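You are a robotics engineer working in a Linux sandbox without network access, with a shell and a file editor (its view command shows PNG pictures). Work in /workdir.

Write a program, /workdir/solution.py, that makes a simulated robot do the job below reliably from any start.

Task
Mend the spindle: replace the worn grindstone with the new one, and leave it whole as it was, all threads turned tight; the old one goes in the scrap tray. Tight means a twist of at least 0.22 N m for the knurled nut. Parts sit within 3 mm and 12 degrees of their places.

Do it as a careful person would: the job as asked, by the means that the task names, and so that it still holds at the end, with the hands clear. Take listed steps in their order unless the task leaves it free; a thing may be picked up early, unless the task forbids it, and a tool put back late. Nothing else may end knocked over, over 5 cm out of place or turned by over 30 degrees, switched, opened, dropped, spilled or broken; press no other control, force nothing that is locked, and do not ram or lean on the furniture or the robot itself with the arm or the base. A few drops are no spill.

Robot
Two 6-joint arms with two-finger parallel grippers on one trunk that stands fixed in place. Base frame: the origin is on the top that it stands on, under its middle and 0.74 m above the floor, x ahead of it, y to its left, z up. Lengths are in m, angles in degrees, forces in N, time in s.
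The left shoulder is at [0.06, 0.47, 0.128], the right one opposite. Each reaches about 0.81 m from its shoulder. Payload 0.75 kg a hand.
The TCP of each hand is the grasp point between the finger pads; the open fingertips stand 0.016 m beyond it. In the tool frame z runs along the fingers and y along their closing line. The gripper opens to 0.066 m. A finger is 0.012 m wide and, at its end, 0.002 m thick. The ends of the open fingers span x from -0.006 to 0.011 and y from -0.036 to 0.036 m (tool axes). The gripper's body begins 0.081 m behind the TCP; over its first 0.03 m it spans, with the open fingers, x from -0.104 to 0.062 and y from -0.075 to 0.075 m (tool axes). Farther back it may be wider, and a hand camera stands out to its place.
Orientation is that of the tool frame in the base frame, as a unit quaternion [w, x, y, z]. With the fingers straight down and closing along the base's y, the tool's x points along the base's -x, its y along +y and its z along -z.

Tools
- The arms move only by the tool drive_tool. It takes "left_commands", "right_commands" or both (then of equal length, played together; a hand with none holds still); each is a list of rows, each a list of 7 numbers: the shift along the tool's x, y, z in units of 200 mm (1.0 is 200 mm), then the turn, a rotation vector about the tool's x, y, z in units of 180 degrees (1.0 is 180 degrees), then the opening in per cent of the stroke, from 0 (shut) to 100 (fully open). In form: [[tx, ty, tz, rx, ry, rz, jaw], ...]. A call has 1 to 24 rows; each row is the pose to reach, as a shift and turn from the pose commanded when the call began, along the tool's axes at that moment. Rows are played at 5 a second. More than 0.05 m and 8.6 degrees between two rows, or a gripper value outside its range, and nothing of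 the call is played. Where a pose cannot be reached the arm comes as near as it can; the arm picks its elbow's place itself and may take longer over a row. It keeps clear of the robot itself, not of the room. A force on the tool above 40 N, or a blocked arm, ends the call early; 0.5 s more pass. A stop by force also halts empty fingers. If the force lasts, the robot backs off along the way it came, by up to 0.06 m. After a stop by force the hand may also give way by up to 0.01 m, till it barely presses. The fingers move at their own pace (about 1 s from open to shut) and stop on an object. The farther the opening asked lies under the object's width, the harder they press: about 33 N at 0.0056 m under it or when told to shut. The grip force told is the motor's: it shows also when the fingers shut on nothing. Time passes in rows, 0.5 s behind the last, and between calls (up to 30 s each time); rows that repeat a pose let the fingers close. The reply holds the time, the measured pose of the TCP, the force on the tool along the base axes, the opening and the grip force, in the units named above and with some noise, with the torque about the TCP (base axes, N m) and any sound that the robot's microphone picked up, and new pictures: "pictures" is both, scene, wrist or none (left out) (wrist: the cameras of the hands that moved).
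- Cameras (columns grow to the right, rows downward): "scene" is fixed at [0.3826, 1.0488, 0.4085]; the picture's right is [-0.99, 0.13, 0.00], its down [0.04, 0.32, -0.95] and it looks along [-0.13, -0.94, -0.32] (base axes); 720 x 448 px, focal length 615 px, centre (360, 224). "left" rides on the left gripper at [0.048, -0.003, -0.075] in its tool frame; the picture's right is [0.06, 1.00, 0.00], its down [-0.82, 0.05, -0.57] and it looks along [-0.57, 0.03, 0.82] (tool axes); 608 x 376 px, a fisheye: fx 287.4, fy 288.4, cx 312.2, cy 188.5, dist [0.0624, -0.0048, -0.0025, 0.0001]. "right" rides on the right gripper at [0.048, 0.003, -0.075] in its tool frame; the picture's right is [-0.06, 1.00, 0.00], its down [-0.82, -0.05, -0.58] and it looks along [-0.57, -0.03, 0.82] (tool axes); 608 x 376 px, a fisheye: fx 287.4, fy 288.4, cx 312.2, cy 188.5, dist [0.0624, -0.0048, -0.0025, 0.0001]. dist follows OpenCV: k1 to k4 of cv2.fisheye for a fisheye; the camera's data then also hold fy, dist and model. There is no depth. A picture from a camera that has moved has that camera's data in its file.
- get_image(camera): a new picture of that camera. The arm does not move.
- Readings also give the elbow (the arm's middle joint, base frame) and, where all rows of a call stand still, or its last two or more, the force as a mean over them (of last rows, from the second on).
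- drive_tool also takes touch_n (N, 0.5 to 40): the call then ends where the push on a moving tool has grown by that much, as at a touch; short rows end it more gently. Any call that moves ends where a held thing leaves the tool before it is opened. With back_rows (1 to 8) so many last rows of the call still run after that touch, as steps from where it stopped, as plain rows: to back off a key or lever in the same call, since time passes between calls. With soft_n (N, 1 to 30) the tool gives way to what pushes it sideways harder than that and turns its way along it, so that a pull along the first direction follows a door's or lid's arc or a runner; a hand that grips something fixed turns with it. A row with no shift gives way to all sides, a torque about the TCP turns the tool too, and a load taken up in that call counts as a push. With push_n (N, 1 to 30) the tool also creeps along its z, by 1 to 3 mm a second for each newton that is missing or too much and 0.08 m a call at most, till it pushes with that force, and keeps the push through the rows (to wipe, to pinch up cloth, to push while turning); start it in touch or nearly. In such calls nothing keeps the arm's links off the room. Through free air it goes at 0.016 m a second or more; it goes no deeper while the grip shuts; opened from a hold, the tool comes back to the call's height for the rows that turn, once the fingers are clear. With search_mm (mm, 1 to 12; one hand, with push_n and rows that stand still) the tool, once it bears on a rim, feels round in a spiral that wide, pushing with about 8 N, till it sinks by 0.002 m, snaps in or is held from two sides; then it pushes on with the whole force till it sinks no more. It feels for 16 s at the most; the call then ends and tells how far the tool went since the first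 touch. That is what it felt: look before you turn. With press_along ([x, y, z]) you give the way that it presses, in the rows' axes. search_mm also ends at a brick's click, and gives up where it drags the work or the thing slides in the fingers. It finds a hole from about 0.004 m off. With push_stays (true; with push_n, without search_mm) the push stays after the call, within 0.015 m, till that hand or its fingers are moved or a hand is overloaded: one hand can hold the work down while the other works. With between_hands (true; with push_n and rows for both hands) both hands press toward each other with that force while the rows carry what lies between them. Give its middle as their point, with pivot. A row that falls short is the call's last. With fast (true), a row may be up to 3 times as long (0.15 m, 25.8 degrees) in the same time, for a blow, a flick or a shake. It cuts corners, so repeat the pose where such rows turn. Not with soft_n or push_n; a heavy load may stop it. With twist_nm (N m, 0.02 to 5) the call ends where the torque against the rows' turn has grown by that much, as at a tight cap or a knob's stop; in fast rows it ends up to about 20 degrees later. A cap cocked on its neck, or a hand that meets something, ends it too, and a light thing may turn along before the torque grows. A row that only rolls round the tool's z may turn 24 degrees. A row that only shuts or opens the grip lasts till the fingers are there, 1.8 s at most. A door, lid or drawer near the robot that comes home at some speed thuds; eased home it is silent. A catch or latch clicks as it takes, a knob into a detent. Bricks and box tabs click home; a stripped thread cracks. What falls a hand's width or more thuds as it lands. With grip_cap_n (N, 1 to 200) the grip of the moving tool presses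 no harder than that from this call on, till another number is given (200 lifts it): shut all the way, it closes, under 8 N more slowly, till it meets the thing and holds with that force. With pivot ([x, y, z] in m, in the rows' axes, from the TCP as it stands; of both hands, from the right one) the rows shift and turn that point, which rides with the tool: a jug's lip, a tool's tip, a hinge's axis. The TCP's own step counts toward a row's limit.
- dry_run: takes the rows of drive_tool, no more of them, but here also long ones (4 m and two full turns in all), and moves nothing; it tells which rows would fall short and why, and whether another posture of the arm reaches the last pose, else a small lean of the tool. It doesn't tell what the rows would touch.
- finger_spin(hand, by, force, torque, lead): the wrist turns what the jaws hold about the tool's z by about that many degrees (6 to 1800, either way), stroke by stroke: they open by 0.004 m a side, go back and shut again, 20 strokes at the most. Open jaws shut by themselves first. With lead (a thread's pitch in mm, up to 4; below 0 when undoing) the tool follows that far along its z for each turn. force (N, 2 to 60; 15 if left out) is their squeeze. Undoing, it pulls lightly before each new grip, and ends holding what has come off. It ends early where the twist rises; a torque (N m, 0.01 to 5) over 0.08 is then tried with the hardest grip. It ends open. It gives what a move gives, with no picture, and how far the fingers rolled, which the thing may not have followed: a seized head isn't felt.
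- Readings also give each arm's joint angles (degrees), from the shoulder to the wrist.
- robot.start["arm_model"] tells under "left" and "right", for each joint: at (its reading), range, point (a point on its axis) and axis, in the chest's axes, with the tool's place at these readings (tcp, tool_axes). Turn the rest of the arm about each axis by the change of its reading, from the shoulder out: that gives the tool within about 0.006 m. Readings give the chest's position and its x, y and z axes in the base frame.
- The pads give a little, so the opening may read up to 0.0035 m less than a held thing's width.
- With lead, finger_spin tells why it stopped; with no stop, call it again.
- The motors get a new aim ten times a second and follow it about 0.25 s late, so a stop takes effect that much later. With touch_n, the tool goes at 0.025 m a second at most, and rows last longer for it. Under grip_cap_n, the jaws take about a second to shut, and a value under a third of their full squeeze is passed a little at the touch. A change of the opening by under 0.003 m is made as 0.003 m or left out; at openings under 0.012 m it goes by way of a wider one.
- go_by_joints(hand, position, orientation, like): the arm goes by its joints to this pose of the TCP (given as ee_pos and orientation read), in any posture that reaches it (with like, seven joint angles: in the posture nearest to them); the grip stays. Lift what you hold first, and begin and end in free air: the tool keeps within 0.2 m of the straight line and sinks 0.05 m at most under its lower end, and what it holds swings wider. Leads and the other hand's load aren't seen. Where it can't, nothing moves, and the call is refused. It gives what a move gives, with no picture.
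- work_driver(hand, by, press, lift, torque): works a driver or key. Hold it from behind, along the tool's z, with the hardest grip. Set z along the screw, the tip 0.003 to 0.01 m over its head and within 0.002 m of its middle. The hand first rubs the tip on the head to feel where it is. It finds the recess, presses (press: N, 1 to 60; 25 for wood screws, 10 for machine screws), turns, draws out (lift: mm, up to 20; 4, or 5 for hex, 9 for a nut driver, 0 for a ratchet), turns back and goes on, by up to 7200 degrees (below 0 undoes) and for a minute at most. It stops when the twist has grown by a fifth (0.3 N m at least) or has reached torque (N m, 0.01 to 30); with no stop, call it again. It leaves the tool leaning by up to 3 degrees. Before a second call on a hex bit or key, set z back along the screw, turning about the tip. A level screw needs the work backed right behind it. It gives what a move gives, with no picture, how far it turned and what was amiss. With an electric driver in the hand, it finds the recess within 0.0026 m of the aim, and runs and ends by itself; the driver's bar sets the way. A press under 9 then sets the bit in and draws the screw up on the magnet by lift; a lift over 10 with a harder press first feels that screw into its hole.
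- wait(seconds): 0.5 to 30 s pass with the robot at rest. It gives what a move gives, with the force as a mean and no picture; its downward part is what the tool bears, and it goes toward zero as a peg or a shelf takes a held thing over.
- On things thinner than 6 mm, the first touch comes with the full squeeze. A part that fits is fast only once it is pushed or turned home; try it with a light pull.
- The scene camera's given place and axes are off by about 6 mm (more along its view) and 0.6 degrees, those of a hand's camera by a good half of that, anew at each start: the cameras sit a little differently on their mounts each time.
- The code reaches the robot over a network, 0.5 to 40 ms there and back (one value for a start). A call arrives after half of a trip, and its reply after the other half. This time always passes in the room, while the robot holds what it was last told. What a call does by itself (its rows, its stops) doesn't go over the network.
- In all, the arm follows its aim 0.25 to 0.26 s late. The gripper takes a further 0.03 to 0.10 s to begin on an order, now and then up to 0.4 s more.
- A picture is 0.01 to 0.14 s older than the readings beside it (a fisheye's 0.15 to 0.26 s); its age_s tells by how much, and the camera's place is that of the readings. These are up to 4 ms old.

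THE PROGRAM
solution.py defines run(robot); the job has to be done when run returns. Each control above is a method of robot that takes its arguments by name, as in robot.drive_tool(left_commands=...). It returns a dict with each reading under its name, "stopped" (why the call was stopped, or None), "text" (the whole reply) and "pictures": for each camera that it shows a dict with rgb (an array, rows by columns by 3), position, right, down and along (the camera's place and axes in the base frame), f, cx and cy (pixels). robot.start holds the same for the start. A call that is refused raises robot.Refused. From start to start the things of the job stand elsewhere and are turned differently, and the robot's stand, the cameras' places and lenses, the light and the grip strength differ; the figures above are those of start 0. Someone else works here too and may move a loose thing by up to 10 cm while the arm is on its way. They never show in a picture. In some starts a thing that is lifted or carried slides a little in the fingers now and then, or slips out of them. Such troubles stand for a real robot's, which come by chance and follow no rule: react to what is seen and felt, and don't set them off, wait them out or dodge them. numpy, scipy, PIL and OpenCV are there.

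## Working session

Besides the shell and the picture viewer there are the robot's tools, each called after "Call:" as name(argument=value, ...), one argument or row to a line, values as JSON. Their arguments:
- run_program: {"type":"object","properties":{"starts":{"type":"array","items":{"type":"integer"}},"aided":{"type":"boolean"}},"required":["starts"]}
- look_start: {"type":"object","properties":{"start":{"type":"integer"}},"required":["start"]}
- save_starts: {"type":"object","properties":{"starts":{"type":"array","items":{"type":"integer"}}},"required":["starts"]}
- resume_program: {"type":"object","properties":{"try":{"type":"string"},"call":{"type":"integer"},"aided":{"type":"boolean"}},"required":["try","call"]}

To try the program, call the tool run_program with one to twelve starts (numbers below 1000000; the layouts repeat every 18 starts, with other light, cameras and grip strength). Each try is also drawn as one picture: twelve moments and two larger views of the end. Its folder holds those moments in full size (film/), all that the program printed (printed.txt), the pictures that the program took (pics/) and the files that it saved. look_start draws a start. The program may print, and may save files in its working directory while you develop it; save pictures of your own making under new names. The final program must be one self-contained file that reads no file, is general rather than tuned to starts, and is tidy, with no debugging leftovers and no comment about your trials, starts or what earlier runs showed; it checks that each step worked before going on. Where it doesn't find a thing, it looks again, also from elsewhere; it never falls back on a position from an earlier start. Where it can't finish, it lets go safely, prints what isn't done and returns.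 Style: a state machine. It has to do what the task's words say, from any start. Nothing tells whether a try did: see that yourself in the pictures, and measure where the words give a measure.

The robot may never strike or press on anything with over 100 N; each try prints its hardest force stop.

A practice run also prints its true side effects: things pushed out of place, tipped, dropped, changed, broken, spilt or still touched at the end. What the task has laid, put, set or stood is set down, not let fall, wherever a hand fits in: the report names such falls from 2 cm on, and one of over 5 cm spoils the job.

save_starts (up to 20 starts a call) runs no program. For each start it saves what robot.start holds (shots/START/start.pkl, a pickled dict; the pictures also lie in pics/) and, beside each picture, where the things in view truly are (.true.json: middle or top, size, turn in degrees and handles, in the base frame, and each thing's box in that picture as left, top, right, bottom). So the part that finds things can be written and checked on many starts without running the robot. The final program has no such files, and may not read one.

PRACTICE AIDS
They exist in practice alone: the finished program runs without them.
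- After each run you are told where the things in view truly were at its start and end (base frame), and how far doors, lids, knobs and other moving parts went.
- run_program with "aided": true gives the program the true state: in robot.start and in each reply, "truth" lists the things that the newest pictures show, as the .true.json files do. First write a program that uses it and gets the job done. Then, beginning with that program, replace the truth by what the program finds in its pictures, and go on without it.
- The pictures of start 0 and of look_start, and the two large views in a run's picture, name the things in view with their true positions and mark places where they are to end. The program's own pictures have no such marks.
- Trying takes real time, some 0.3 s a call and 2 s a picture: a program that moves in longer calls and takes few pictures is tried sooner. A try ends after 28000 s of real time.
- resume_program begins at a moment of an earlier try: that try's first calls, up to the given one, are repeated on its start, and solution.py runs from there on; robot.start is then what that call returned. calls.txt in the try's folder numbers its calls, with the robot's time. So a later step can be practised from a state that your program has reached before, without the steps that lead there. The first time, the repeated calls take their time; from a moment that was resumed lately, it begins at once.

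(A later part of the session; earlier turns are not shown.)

View /workdir/runs/053_start1024/film.png

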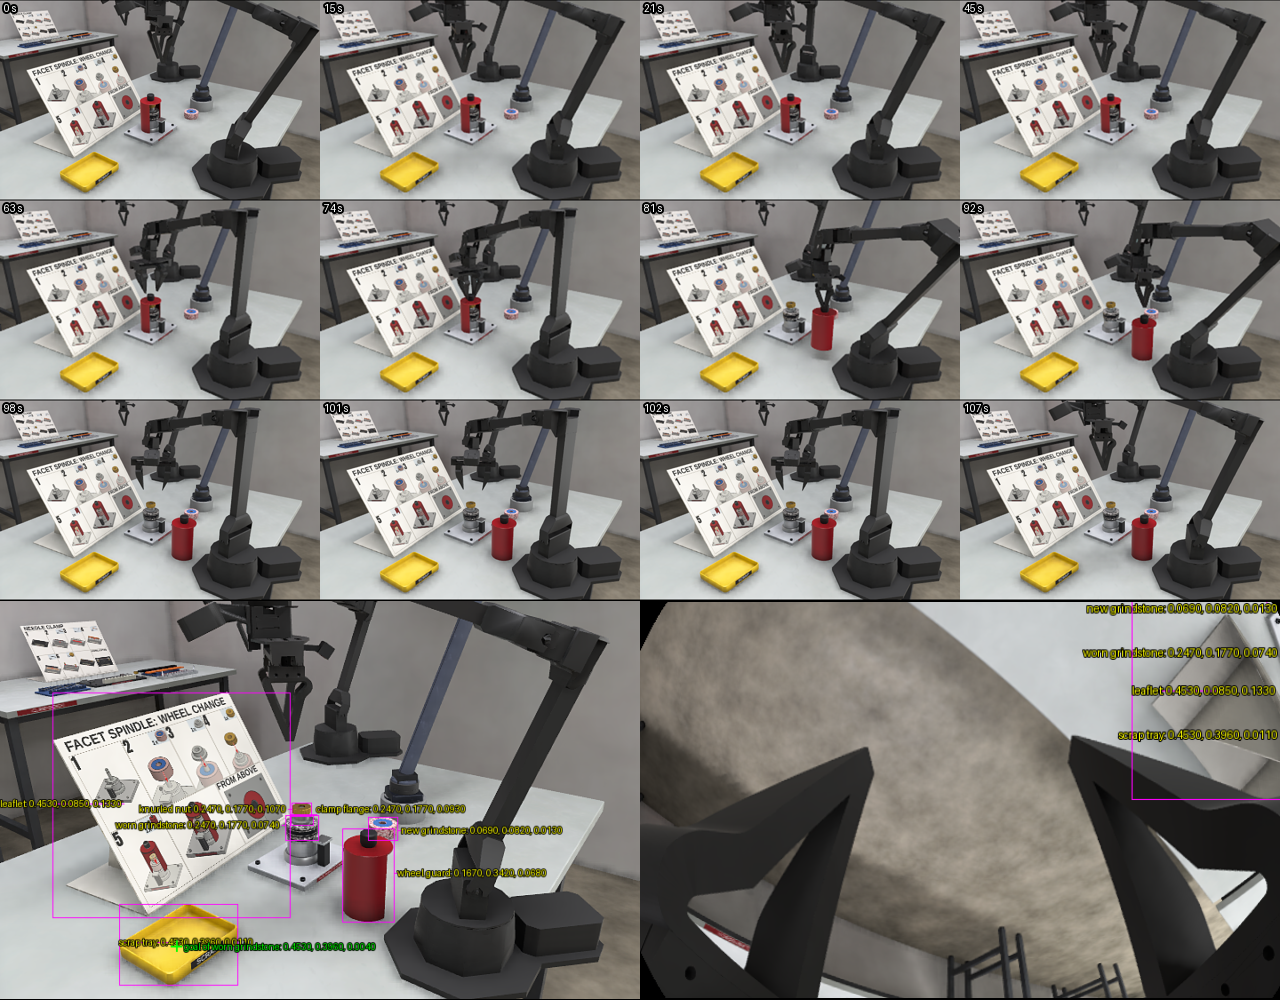

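```bash
cd /workdir && ls runs/053_start1024 runs/053_start1024/pics && cut -c1-330 runs/053_start1024/calls.txt | sed -n 35,100p
```

```text
runs/053_start1024:
calls.txt
film
film.png
pics
printed.txt
solution.py

runs/053_start1024/pics:
000_left.json
000_left.png
000_right.json
000_right.png
000_scene.json
000_scene.png
002_left.json
002_left.png
004_left.json
004_left.png
007_left.json
007_left.png
009_left.json
009_left.png
011_left.json
011_left.png
015_right.json
015_right.png
017_right.json
017_right.png
020_right.json
020_right.png
022_right.json
022_right.png
024_right.json
024_right.png
027_right.json
027_right.png
031_left.json
031_left.png
033_left.json
033_left.png
036_left.json
036_left.png
047_left.json
047_left.png
052_left.json
052_left.png
061_left.json
061_left.png
065_left.json
065_left.png
082_scene.json
082_scene.png
083_left.json
083_left.png
086_scene.json
086_scene.png
087_left.json
087_left.png
089_scene.json
089_scene.png
090_left.json
090_left.png
092_scene.json
092_scene.png
093_left.json
093_left.png
095_scene.json
095_scene.png
096_left.json
096_left.png
098_scene.json
098_scene.png
099_left.json
099_left.png
35 62.4 s drive_tool
36 63.1 s drive_tool
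37 64.0 s drive_tool
38 64.8 s drive_tool
39 65.5 s drive_tool
40 65.5 s get_image
41 66.5 s drive_tool
42 67.5 s drive_tool
43 68.2 s drive_tool
44 68.2 s get_image
45 69.0 s drive_tool
46 69.8 s drive_tool
47 70.7 s drive_tool
48 71.4 s drive_tool
49 72.2 s drive_tool
50 72.9 s drive_tool
51 74.2 s drive_tool
52 74.2 s get_image
53 77.2 s drive_tool
54 81.1 s drive_tool
55 81.1 s get_image
56 82.0 s drive_tool
57 82.8 s drive_tool
58 83.5 s drive_tool
59 84.2 s drive_tool
60 85.0 s drive_tool
61 85.7 s drive_tool
62 86.4 s drive_tool
63 87.2 s drive_tool
64 87.9 s drive_tool
65 88.6 s drive_tool
66 89.9 s drive_tool
67 91.3 s drive_tool
68 92.0 s drive_tool
69 95.4 s drive_tool
70 95.4 s get_image
71 95.6 s get_image
72 96.8 s drive_tool
73 97.9 s drive_tool
74 98.0 s get_image
75 98.1 s get_image
76 99.4 s drive_tool
77 99.4 s get_image
78 99.6 s get_image
79 100.8 s drive_tool
80 100.8 s get_image
81 101.0 s get_image
82 102.2 s drive_tool
83 102.2 s get_image
84 102.4 s get_image
85 103.6 s drive_tool
86 103.6 s get_image
87 103.8 s get_image
88 107.0 s drive_tool
```

```bash
cd /workdir && sed -n 620,1150p solution.py
```

```text
    top = upright(part.height * UP)
    fit = align(photo, outline, pose @ top, cov, search)
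    pose = fit.pose @ inverse(top)
    radii = np.linalg.norm(outline[:, :2], axis=1)
    weakest = min(fit.quality(np.isclose(radii, radius)) for radius, _ in part.rings)
    colour = min(1, 2 * shows_colour(photo, part, pose[None])[0])
    return pose, colour * min(1, 2 * fit.shown.mean()) * (2 * fit.quality() + weakest) / 3


def surface_map(photo, surface):
    """1 where a photo shows a kind of surface, -1 where not, and 0 where it shows nothing."""
    grey = photo.rgb.mean(axis=2)
    if surface == 'speckled':
        high, low = (morphed(grey, way, 9) for way in (cv2.MORPH_CLOSE, cv2.MORPH_OPEN))
        share = np.clip(((high - low) / (high + 10) - 0.08) / 0.12, 0, 1) * photo.free
    elif surface == 'black':
        share = np.clip((0.6 - grey / np.median(grey)) / 0.15, 0, 1)
        share -= colour_share(photo.rgb, 'red') * (share - 0.5)
    else:
        colours = ('pink', 'blue') if surface == 'pink' else (surface,)
        share = np.max([colour_share(blur(photo.rgb, 1.2), colour) for colour in colours], axis=0)
    share = morphed(morphed(share, cv2.MORPH_CLOSE, 9), cv2.MORPH_OPEN, 7)
    return (2 * share - 1) * photo.free


def covering(photo, part, pose, point, cell, windows):
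    """Shift a pose till its silhouette covers most of maps of the level round a point.

    There is a map for each of the part's tiers.  Returns the cover and the pose."""
    eye, size, play = photo.pose[:3, 3], len(windows[0]), 14
    sight = apply(pose, part.hull()) - eye
    shadow = eye + sight * (point - eye)[2] / sight[:, 2:]
    corners = np.int32(np.round((shadow - shadow.mean(axis=0))[:, :2] / cell)) + size // 2 - play
    cover = 0
    for window, rims in zip(windows, np.split(corners, len(part.tiers))):
        shape = np.zeros((size - 2 * play,) * 2, np.float32)
        cv2.fillConvexPoly(shape, cv2.convexHull(rims), 1)
        cover = cover + cv2.matchTemplate(window, shape, cv2.TM_CCORR)
    _, best, _, (x, y) = cv2.minMaxLoc(cover)
    shift = point - shadow.mean(axis=0) + cell * np.array([x - play, y - play, 0])
    return best, upright(shift) @ pose


def patch_guesses(photo, part, near, reach):
    """Poses in which a part would cover a patch of its surface, at each of its likely tilts."""
    size = np.cbrt(part.radius ** 2 * part.height)
    cell, half = size / 16, int(28 + 12 * part.height / size)
    points = grid(*[span(reach + half * cell, cell)] * 2, 0.7 * part.radius) + near
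    maps = [sample(surface_map(photo, surface), photo.pixels(points), cv2.BORDER_CONSTANT)
            for surface in part.surfaces]
    patches = blur(np.maximum(maps[0], 0), 10) - blur(np.maximum(maps[0], 0), 24)
    patches[distance(points, near) > reach] = 0
    peaks = np.argwhere((patches == cv2.dilate(patches, np.ones((25, 25)))) & (patches > 0.15))
    for y, x in sorted(peaks.tolist(), key=lambda peak: -patches[tuple(peak)])[:3]:
        windows = [cv2.getRectSubPix(each, (2 * half + 1,) * 2, (x, y)) for each in maps]
        for tilt in part.tilts:
            rests = part.rests(points[y, x] - 0.7 * part.radius * UP, tilt, 10)
            found = [covering(photo, part, pose, points[y, x], cell, windows) for pose in rests]
            covers = np.array([cover for cover, _ in found])
            turns = (np.arange(len(found)) - covers.argmax()) / len(found)
            for k in {covers.argmax(), np.argmax(covers * (np.cos(2 * np.pi * turns) < 0))}:
                if covers[k] > 100:
                    yield found[k][1]


def fit_lying(photos, part, pose, cov, search=8):
    """Refine any pose of a part in some photos.  Returns it, a quality, and a weight of proof."""
    middle, fits = upright(part.height / 2 * UP), []
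    for photo in photos * 2:
        outline = part.edges(photo.eye(pose))
        if not len(outline):
            return pose, 0, -np.inf
        outline[:, 2] -= part.height / 2
        fits.append(align(photo, outline, pose @ middle, cov, search))
        pose = fits[-1].pose @ inverse(middle)
        if len(photos) > 1:
            cov = fits[-1].cov + spread([1.5, 1.5, 0.1], 0.003)
    match, shown = (np.concatenate(values) for values in
                    zip(*[(fit.match, fit.shown) for fit in fits[len(photos):]]))
    quality = match.sum() / max(shown.sum(), 0.7 * len(shown))
    return pose, quality, match.sum() - 0.4 * shown.sum()


def find_lying(photos, part, near, reach):
    """Fits of a part that may lie any way up at the height of `near`, the best first."""
    tilts = [tilt for tilt in part.tilts if tilt == 0 or (part.flat and abs(tilt - 90) > 35)]
    guesses = []
    for photo in photos:
        for _, pose in part_guesses(photo, part, near, reach, 2):
            guesses += [rest for tilt in tilts for rest in part.rests(pose[:3, 3], tilt, 90)]
        if part.surfaces:
            guesses += patch_guesses(photo, part, near, reach)
    fits = [fit_lying(photos, part, pose, spread([7, 7, 0.1], 0.005)) for pose in guesses]
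    return sorted(fits, key=lambda fit: -fit[2])


def guard_fit(photo, guard, foot, yaws):
    """For each yaw: how well the guard's open side then agrees with the red of its wall."""
    wall = np.array([circle(guard.radius, z, 240)[:, :3] for z in (0.012, 0.024, 0.036)])
    sight = photo.pose[:2, 3] - foot[:2] - wall[0, :, :2]
    facing = (sight * wall[0, :, :2]).sum(axis=1) / np.linalg.norm(sight, axis=1) / guard.radius
    pixels = photo.pixels(wall + foot)
    red = (2 * sample(colour_share(photo.rgb, 'red'), pixels) - 1) * photo.shows(pixels)
    is_open = abs(wrapped(heading(wall[0]) - np.c_[yaws] + 90)) < GUARD_GAP
    return np.where(is_open, -0.5, 0.5) @ (red.mean(axis=0) * np.maximum(facing - 0.2, 0))


def red_patches(picture):
    """Where a picture shows red, with a margin."""
    return morphed(colour_share(blur(picture['rgb'], 0.8), 'red'), cv2.MORPH_DILATE, 7)


def stray_red(picture, known, guard):
    """The area of red in a picture that is neither known nor where the guard is thought to be."""
    photo = Photo(picture, camera_pose(picture))
    mask_part(photo, guard, guard.pose)
    stray = morphed(colour_share(photo.rgb, 'red') * photo.free * (1 - known), cv2.MORPH_OPEN, 5)
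    return stray.sum() * photo.pixel_size(guard.middle) ** 2


def sides(corners, count):
    """The outlines of a polygon's sides, short of its corners."""
    ends = zip(corners, np.roll(corners, -1, axis=0))
    return [segment(a + (b - a) / 16, b - (b - a) / 16, count) for a, b in ends]


def spindle_outline(photo, pose, guard):
    """What a camera sees of the edges of the spindle's plate and its guard."""
    eye = photo.eye(pose)
    edges = [circle(0.0045, 0.0135, 12, screw, contrast=1) for screw in SCREW_PLACE * CORNERS]
    edges += [side for side in sides(np.c_[PLATE_HALF * CORNERS, np.full(4, PLATE_TOP)], 24)
              if np.cross(side[0, 3:6], eye - side[0, :3])[2] > -0.0035]
    edges.append(guard.outline() + [0, 0, guard.seat, 0, 0, 0, 0])
    return unhidden(np.vstack(edges), eye, np.add(guard.tiers, [0, 0, guard.seat]))


def plate_guess(photo, axis):
    """The pose of the plate, but for half a turn, from the place of its axis."""
    cell = 0.0015
    offsets = span(0.125, cell)
    pixels = photo.pixels(grid(offsets, offsets, PLATE_TOP) + axis)
    shown = photo.shows(pixels)
    grey = np.log(sample(photo.rgb, pixels).mean(axis=2) + 20)
    spots = np.clip(blur(grey, 5) - blur(grey, 1.5), 0, 0.4) * shown
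    edges = [blur(np.tanh(abs(slope) * 30) * shown, 1) for slope in slopes(blur(grey, 1))]
    shifts = grid(span(0.012, cell), span(0.012, cell)).reshape(-1, 3)
    screws, corners = (np.c_[half * CORNERS, np.zeros(4)] for half in (SCREW_PLACE, PLATE_HALF))
    rim = np.vstack(sides(corners, 12))
    best = (-1, None)
    for yaw in range(0, 180, 2):
        poses = upright(shifts, yaw)
        at_screws, at_rim = (apply(poses, p[:, :3])[..., :2] / cell + len(offsets) // 2
                             for p in (screws, rim))
        way = abs(rim[:, 3:6] @ poses[0, :3, :3].T)
        on_edge = sample(edges[0], at_rim) * way[:, 1] + sample(edges[1], at_rim) * way[:, 0]
        score = sample(spots, at_screws).sum(axis=1) + on_edge.mean(axis=1)
        if score.max() > best[0]:
            best = score.max(), upright(axis + shifts[score.argmax()], yaw)
    return best[1]


def find_tray(photo, near, reach):
    """The tray's pose, and the share of it that was seen."""
    cell = 0.002 + reach / 150
    offsets = span(reach + 0.09, cell)
    points = grid(offsets + near[0], offsets + near[1], TRAY_RIM - 0.004)
    pixels = photo.pixels(points)
    yellow = sample(colour_share(photo.rgb, 'yellow'), pixels)
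    evidence = (2 * yellow - 1) * photo.shows(pixels)
    patch = grid(span(0.09, cell), span(0.09, cell))
    aside = 0.1 * distance(points, near) + (distance(points, near) > reach)
    best = (None, -1)
    for yaw in range(0, 180, 6):
        inside = (abs(patch @ about(2, np.radians(yaw)))[..., :2] < TRAY_HALF).all(axis=2)
        score = fftconvolve(evidence, np.float32(inside / inside.sum()), 'same')
        k = np.unravel_index(np.argmax(score - aside), score.shape)
        if score[k] > best[1]:
            best = upright(points[k] * [1, 1, 0], yaw), score[k]
    return best


def print_map(photo, known):
    """1 where a photo shows print on bright paper, -1 where not, 0 over the known things."""
    shown = photo.free.copy()
    for points in known:
        cv2.fillPoly(shown, [cv2.convexHull(np.int32(photo.pixels(points)))], 0)
    grey = photo.rgb.mean(axis=2)
    bright = 0.6 * np.percentile(grey[shown > 0], 75)
    ink = False
    for size, contrast in ((13, 0.07), (95, 0.3)):
        paper = np.float32(morphed(np.uint8(grey * shown), cv2.MORPH_CLOSE, size))
        ink |= (paper - grey > contrast * paper + 2 * photo.grain) & (paper > bright)
    filled = morphed(morphed(np.uint8(ink * shown), cv2.MORPH_CLOSE, 45), cv2.MORPH_OPEN, 9)
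    return blur((2.0 * filled - 1) * shown, 2)


def find_leaflet(photos, spindle, known):
    """The pose of the leaflet's stand, which faces the spindle; None where none is near."""
    (half, depth), top = LEAFLET_HALF, LEAFLET_TOP
    x, z, _ = grid(np.linspace(0.015 - half, half - 0.015, 13),
                   np.linspace(0.012, top - 0.012, 8)).reshape(-1, 3).T
    face = np.c_[x, z / LEAFLET_SLOPE - depth, z]
    around = np.r_[face[:13] - [0, 0.015, 0.012], face[::13] - [0.025, 0, 0],
                   face[12::13] + [0.025, 0, 0]]
    points = np.r_[face, around]
    weights = np.r_[np.ones(len(face)), -np.ones(len(around))] / len(face)
    maps = [print_map(photo, known) for photo in photos]

    def scores(poses):
        total, placed = np.zeros(len(poses)), apply(poses, points)
        for photo, printed in zip(photos, maps):
            eye = photo.eye(poses) - face.mean(axis=0)
            facing = np.clip(eye @ [0, -LEAFLET_SLOPE, 1] / np.linalg.norm(eye, axis=1), 0, 1)
            seen = sample(printed, photo.pixels(placed), cv2.BORDER_CONSTANT)
            total += facing * (seen @ weights)
        return total

    places = grid(span(0.6, 0.025), span(0.6, 0.025)).reshape(-1, 3)
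    places = places[abs(distance(places, [0, 0]) - 0.38) < 0.22]
    poses = np.vstack([upright(places + spindle, heading(places) - 90 + turn)
                       for turn in span(48, 12)])
    for step in (0.012, 0.005):
        best = poses[np.argmax(scores(poses))]
        shifts = grid(span(3 * step, step), span(3 * step, step)).reshape(-1, 3)
        poses = best @ np.vstack([upright(shifts, turn) for turn in span(900 * step, 300 * step)])
    score = scores(poses)
    return poses[np.argmax(score)] if score.max() > 0.3 else None


def bare_table(photos, spindle, points):
    """Which points of a grid some photo shows to be plain table top, like that at the spindle."""
    bare = np.zeros(points.shape[:2], bool)
    for photo in photos:
        pixels = photo.pixels(points)
        shade = np.log(blur(sample(photo.rgb, pixels), 0.8) + 10)
        plain = photo.shows(pixels) & (np.hypot(*slopes(shade)).max(axis=2) < 0.035)
        plain &= distance(points, photo.pose[:3, 3]) < 1.5 * photo.pose[2, 3]
        near = plain & (abs(distance(points, spindle) - 0.14) < 0.04)
        if near.sum() > 100:
            change = shade - np.median(shade[near], axis=0)
            alike = (np.ptp(change, axis=2) < 0.05) & (abs(change.mean(axis=2)) < 0.3)
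            bare |= plain & alike
    return bare


# ---------------------------------------------------------------------------------------- arm

ROW_TURN = 8.0                  # the most that a plain row may turn
SWING_INWARD = 76.7             # farther toward the middle, the arm would meet the trunk
ELBOW_RANGE = (12, 140)         # short of the stretched arm, and of the hand meeting the shoulder
SNUG = 0.15                     # N m: more twist than friction alone gives
PLAY = np.radians([0.3, 0.7, 0.75, 0.25, 0.4, 0.15])    # lost motion where a joint reverses


class Arm:
    """One arm.  Its poses are true ones: the readings corrected by the learnt joint offsets."""

    def __init__(self, robot, side):
        self.robot, self.side, self.reading = robot, side, robot.start
        self.sign = 1 if side == 'left' else -1
        model = robot.start['arm_model'][side]
        self.shoulder = np.add(robot.start['chest position'], model['point'][1])
        self.limits = np.radians(np.delete(model['range'], 2, axis=0))
        self.limits[0] = np.sort(self.sign * np.radians([-SWING_INWARD, 100]))
        self.limits[2] = ELBOW_BEND + np.radians(ELBOW_RANGE)
        self.rest_pose = hand_pose([0.3, 0.42 * self.sign, 0.325], 0, 0)
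        self.given_mount = inverse(self.read_pose()) @ camera_pose(robot.start['pictures'][side])
        self.mount = self.given_mount
        self.tint = camera_tint(robot.start['pictures'][side])
        self.offsets = np.zeros(6)
        self.aim = self.read_joints()
        self.slack = np.zeros(6)    # where each joint's aim stands within its play
        self.opening = FULL_OPENING
        self.load = None            # the part in the hand
        self.hold = np.eye(4)       # and its pose in the tool frame

    def read(self, name):
        return self.reading[f'{self.side}_{name}']

    def read_pose(self):
        w, x, y, z = self.read('orientation')
        return frame(Rotation.from_quat([x, y, z, w]).as_matrix(), np.array(self.read('ee_pos')))

    def read_joints(self):
        return joints_of(self.shoulder, self.read_pose())

    def pose(self):
        return pose_of(self.shoulder, self.read_joints() + self.offsets)

    def height(self):
        return self.pose()[2, 3]

    def load_pose(self):
        return self.pose() @ self.hold

    def joints_for(self, pose):
        return joints_of(self.shoulder, pose) - self.offsets

    def leeway(self, q):
        """Degrees to the nearest joint limit."""
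        return np.degrees(np.minimum(q - self.limits[:, 0], self.limits[:, 1] - q).min(axis=-1))

    def drive(self, aims, **options):
        """Play a row for each set of joint aims.  Returns whether a twist or a hole ended it."""
        poses = pose_of(self.shoulder, np.asarray(aims))
        while len(poses):
            base = inverse(pose_of(self.shoulder, self.aim))
            steps = np.array([step_of(base @ pose) for pose in poses[:24]])
            steps = steps[np.cumsum(np.linalg.norm(steps[:, :3], axis=1) > 2.8) == 0]
            rows = np.c_[steps[:, 3:] / 0.2, steps[:, :3] / np.pi,
                         np.full(len(steps), 100 * self.opening / FULL_OPENING)]
            options[f'{self.side}_commands'] = rows.tolist()
            self.reading = self.robot.drive_tool(**options)
            end, poses = poses[len(steps) - 1], poses[len(steps):]
            stop, miss = self.reading['stopped'], np.linalg.norm((self.read_pose() - end)[:3, 3])
            if not stop and 'out of reach' in self.reading['text'] and miss > 0.025:
                stop = 'out of reach'
            if stop:
                self.aim, self.slack = self.read_joints(), np.zeros(6)
                if 'torque grew' in stop or 'it sank' in stop:
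                    return True
                raise Setback(f'the {self.side} arm did not get there: {stop}')
            self.aim = joints_of(self.shoulder, end)
        return False

    def follow(self, path, pace=0.035, turn=ROW_TURN, rest=0, **options):
        """Make the joints read as a path says, by `pace` metres and `turn` degrees a row.

        The aims lead by as much as the joints trail now, and take up the play at reversals."""
        trail, corners = self.aim - self.slack - self.read_joints(), [self.aim]
        for q, change in zip(path, np.diff(np.vstack([self.read_joints(), path]), axis=0)):
            moves = abs(change) > np.radians(0.08)
            self.slack = np.where(moves, np.sign(change) * PLAY / 2, self.slack)
            corners.append(q + trail + self.slack)
        fine = np.linspace(corners[:-1], corners[1:], 12, axis=1).reshape(-1, 6)
        poses = pose_of(self.shoulder, fine)
        shifts = np.linalg.norm(np.diff(poses[:, :3, 3], axis=0), axis=1)
        turns = angle_between(poses[:-1], poses[1:])
        time = np.r_[0, np.cumsum(np.maximum(shifts / pace, turns / turn) + 1e-9)]
        moments = np.linspace(0, time[-1], int(np.ceil(time[-1])) + 1)[1:]
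        rows = np.array([np.interp(moments, time, joint) for joint in fine.T]).T
        if turn > ROW_TURN:
            options['fast'] = True
        return self.drive(np.r_[rows, np.tile(rows[-1], (rest, 1))], **options)

    def move(self, rise, degrees=0.0, axis=np.zeros(3), **options):
        """Raise the tool, and turn it about the vertical through the point `axis`."""
        count = int(max(abs(rise) / 0.01, abs(degrees) / 8)) + 1
        share = np.arange(1, count + 1) / count
        change = upright(axis + np.outer(share, rise * UP), share * degrees) @ upright(-axis)
        path = self.joints_for(change @ self.pose())
        if self.leeway(path).min() < min(0, self.leeway(self.read_joints()) - 0.5):
            raise Setback(f'the {self.side} arm is at the end of its reach')
        return self.follow(path, **options)

    def steer(self, pose):
        """One step toward a pose nearby."""
        self.follow([0.2 * self.read_joints() + 0.8 * self.joints_for(pose)], pace=0.01)

    def settle(self, pose):
        """Come down to a pose from just above it, till the tool is well centred there."""
        for attempt in range(5):
            for height in (0.01, 0.004, -0.001):
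                self.steer(raised(pose, height))
            if distance(self.pose()[:3, 3], pose[:3, 3]) < 0.0007 + 0.0002 * attempt:
                return

    def push(self):
        """The upward force on the tool."""
        return self.read('wrist_force')[2]

    def sink(self, pose, depth):
        """One step down, staying over a pose."""
        self.steer(raised(pose, self.height() - pose[2, 3] - depth))

    def lower(self, pose, push=5.0):
        """Go on down to a pose in short steps.  Returns whether something holds the tool up.

        That shows as a rise of the force by about `push`, or by less if the step falls short."""
        forces = [1.5]
        for _ in range(60):
            height, aim = self.height(), self.aim
            step = min(height - pose[2, 3] + 0.0005, 0.005)
            if step < 0.0017:
                break
            self.sink(pose, step)
            share = np.clip((height - self.height()) / (0.8 * step), 0, 1)
            if self.push() - max(np.median(forces), 1) > push * (0.6 + share):
                self.drive([aim + share * (self.aim - aim)])
                return True
            forces.append(self.push())
        return False

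    def feel_for_hole(self):
        """Rub the load round on what holds it up.  Returns whether it sank in."""
        height, down = self.height(), -self.read_pose()[2, :3]
        self.drive([self.aim] * 2, push_n=7, search_mm=3, press_along=down.tolist())
        return height - self.height() > 0.003

    def press(self, pose, force):
        """Press down at a pose and ease off again.  Returns whether a snap was heard."""
        aim, slack, snapped = self.aim, self.slack, False
        for _ in range(25):
            self.sink(pose, 0.0025 if self.push() < force - 10 else 0.0017)
            snapped = 'snap' in str(self.reading.get('heard'))
            if snapped or self.push() > force:
                break
        self.drive([aim])
        self.slack = slack
        return snapped

    def drag(self, way):
        """Draw the load along the table in a light grip, so that it swivels over its rim."""
        shifts = np.outer([0, 0.028], way * [1, 1, 0]) - np.outer([0.007, 0.011], UP)
        self.follow(self.joints_for(upright(shifts) @ self.pose()), pace=0.005, grip_cap_n=10)
        self.drive([self.aim], grip_cap_n=200)

    def wring(self, torque):
        """Roll the wrist on till a torque is met or the fingers slip.  Returns the most it met."""
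        roll, twists = np.radians([0, 0, 0, 0, 0, 1.2]), [0]
        while max(twists) < torque and len(twists) < 26 and np.sum(np.greater(twists, SNUG)) < 6:
            self.drive([self.aim + roll])
            twists.append(-np.dot(self.read('ft_torque'), self.read_pose()[:3, 2]))
        self.drive([self.aim - roll])
        return max(twists)

    def comes_up(self, pull):
        """Pull lightly at what the fingers grip, and ease off again if it stays."""
        aim, slack, height = self.aim, self.slack, self.height()
        for _ in range(5):
            self.move(0.003)
            if self.height() - height > 0.0035:
                return True
            if -self.push() > pull:
                break
        self.drive([aim])
        self.slack = slack
        return False

    def set_fingers(self, opening):
        self.opening = opening
        self.drive([self.aim] * 2)

    def grips(self, part):
        return self.opening == 0 and any(-0.006 < self.read('width') - 2 * radius < 0.0025
                                         for radius, _, _ in part.tiers)

    def place_photo(self, photo):
        photo.pose = pose_of(self.shoulder, photo.joints + self.offsets) @ self.mount
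        return photo

    def photo_of(self, picture):
        photo = Photo(picture, self.mount, self.tint)
        mask_fingers(photo, self.read('width'))
        photo.joints = joints_of(self.shoulder, camera_pose(picture) @ inverse(self.given_mount))
        return self.place_photo(photo)

    def picture(self):
        return self.robot.get_image(camera=self.side)['pictures'][self.side]

    def photo(self):
        return self.photo_of(self.picture())

    def fit_mount(self, pictures):
        """Find how the camera sits on the hand from the outline of the open fingers."""
        brightest = np.max([picture['rgb'] for picture in pictures], axis=0)
        photo = Photo(dict(pictures[0], rgb=brightest), self.given_mount)
        fit = align(photo, finger_outline(), np.eye(4), spread(0.25, 0.003), 28, pieces=2)
        if fit.quality() < 0.7:
            raise Setback(f'the {self.side} camera does not show the fingertips')
        self.mount = inverse(fit.pose) @ self.given_mount


class Calibration:
    """Kalman filter for the arms' joint offsets and the spindle's pose, fed with its pictures."""

    def __init__(self, arms, guard):
        self.arms, self.guard = arms, guard
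        self.state = np.zeros(15)
        self.cov = np.diag(np.r_[np.radians([0.8, 0.8, 1, 2, 2, 3.5] * 2), 0.04, 0.04, 0.2] ** 2)
        self.last_joints = {}

    def spindle(self, state=None):
        x, y, yaw = (self.state if state is None else state)[12:]
        return upright([x, y, 0], np.degrees(yaw))

    def learn(self, arm, photo, near):
        """Take in a photo that may show the guarded spindle near a point.  Returns if it did."""
        guesses = part_guesses(arm.place_photo(photo), self.guard, near, 0.09, 1)
        if not guesses or guesses[0][0] < 0.15:
            return False
        guess = plate_guess(photo, guesses[0][1][:3, 3] * [1, 1, 0])
        if not self.last_joints:
            self.state[12:] = *guess[:2, 3], np.radians(heading(guess[:3, 0]))
        own = 6 * self.arms.index(arm) + np.arange(6)
        cov = self.cov.copy()
        moved = np.linalg.norm(photo.joints - self.last_joints.get(arm, photo.joints))
        cov[own, own] += np.radians(0.02 + 0.15 * moved) ** 2

        def seen(state):
            camera = pose_of(arm.shoulder, photo.joints + state[own]) @ arm.mount
            return inverse(camera) @ self.spindle(state)

        slope = np.array([step_of(inverse(seen(self.state)) @ seen(self.state + d)) / 1e-5
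                          for d in 1e-5 * np.eye(15)]).T
        prior = slope @ cov @ slope.T + spread(0.05, 0.0002)
        pose = self.spindle()
        start = min((step_of(inverse(pose) @ guess @ upright(np.zeros(3), yaw))
                     for yaw in (0, 180)), key=np.linalg.norm)
        outline = spindle_outline(photo, pose @ nudge(start), self.guard)
        fit = align(photo, outline, pose, prior, search=10, start=start)
        if fit.quality() < 0.55 or fit.match.sum() < 80:
            return False
        gain = cov @ slope.T @ np.linalg.inv(prior)
        self.state = self.state + gain @ fit.step
        self.cov = cov - gain @ (prior - fit.cov) @ gain.T
        self.last_joints[arm] = photo.joints
        for k, each in enumerate(self.arms):
            each.offsets = self.state[6 * k:6 * k + 6]
        return True


# --------------------------------------------------------------------------------------- room

LINK_RADIUS = 0.035
STOREY = 0.01                       # the step in which heights of ways are tried
BERTH = 0.028                       # the gap that is kept on the way
CLEAR_HEIGHT = SHAFT_TOP + 0.021    # of a carried part's foot over the spindle


@dataclass
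```

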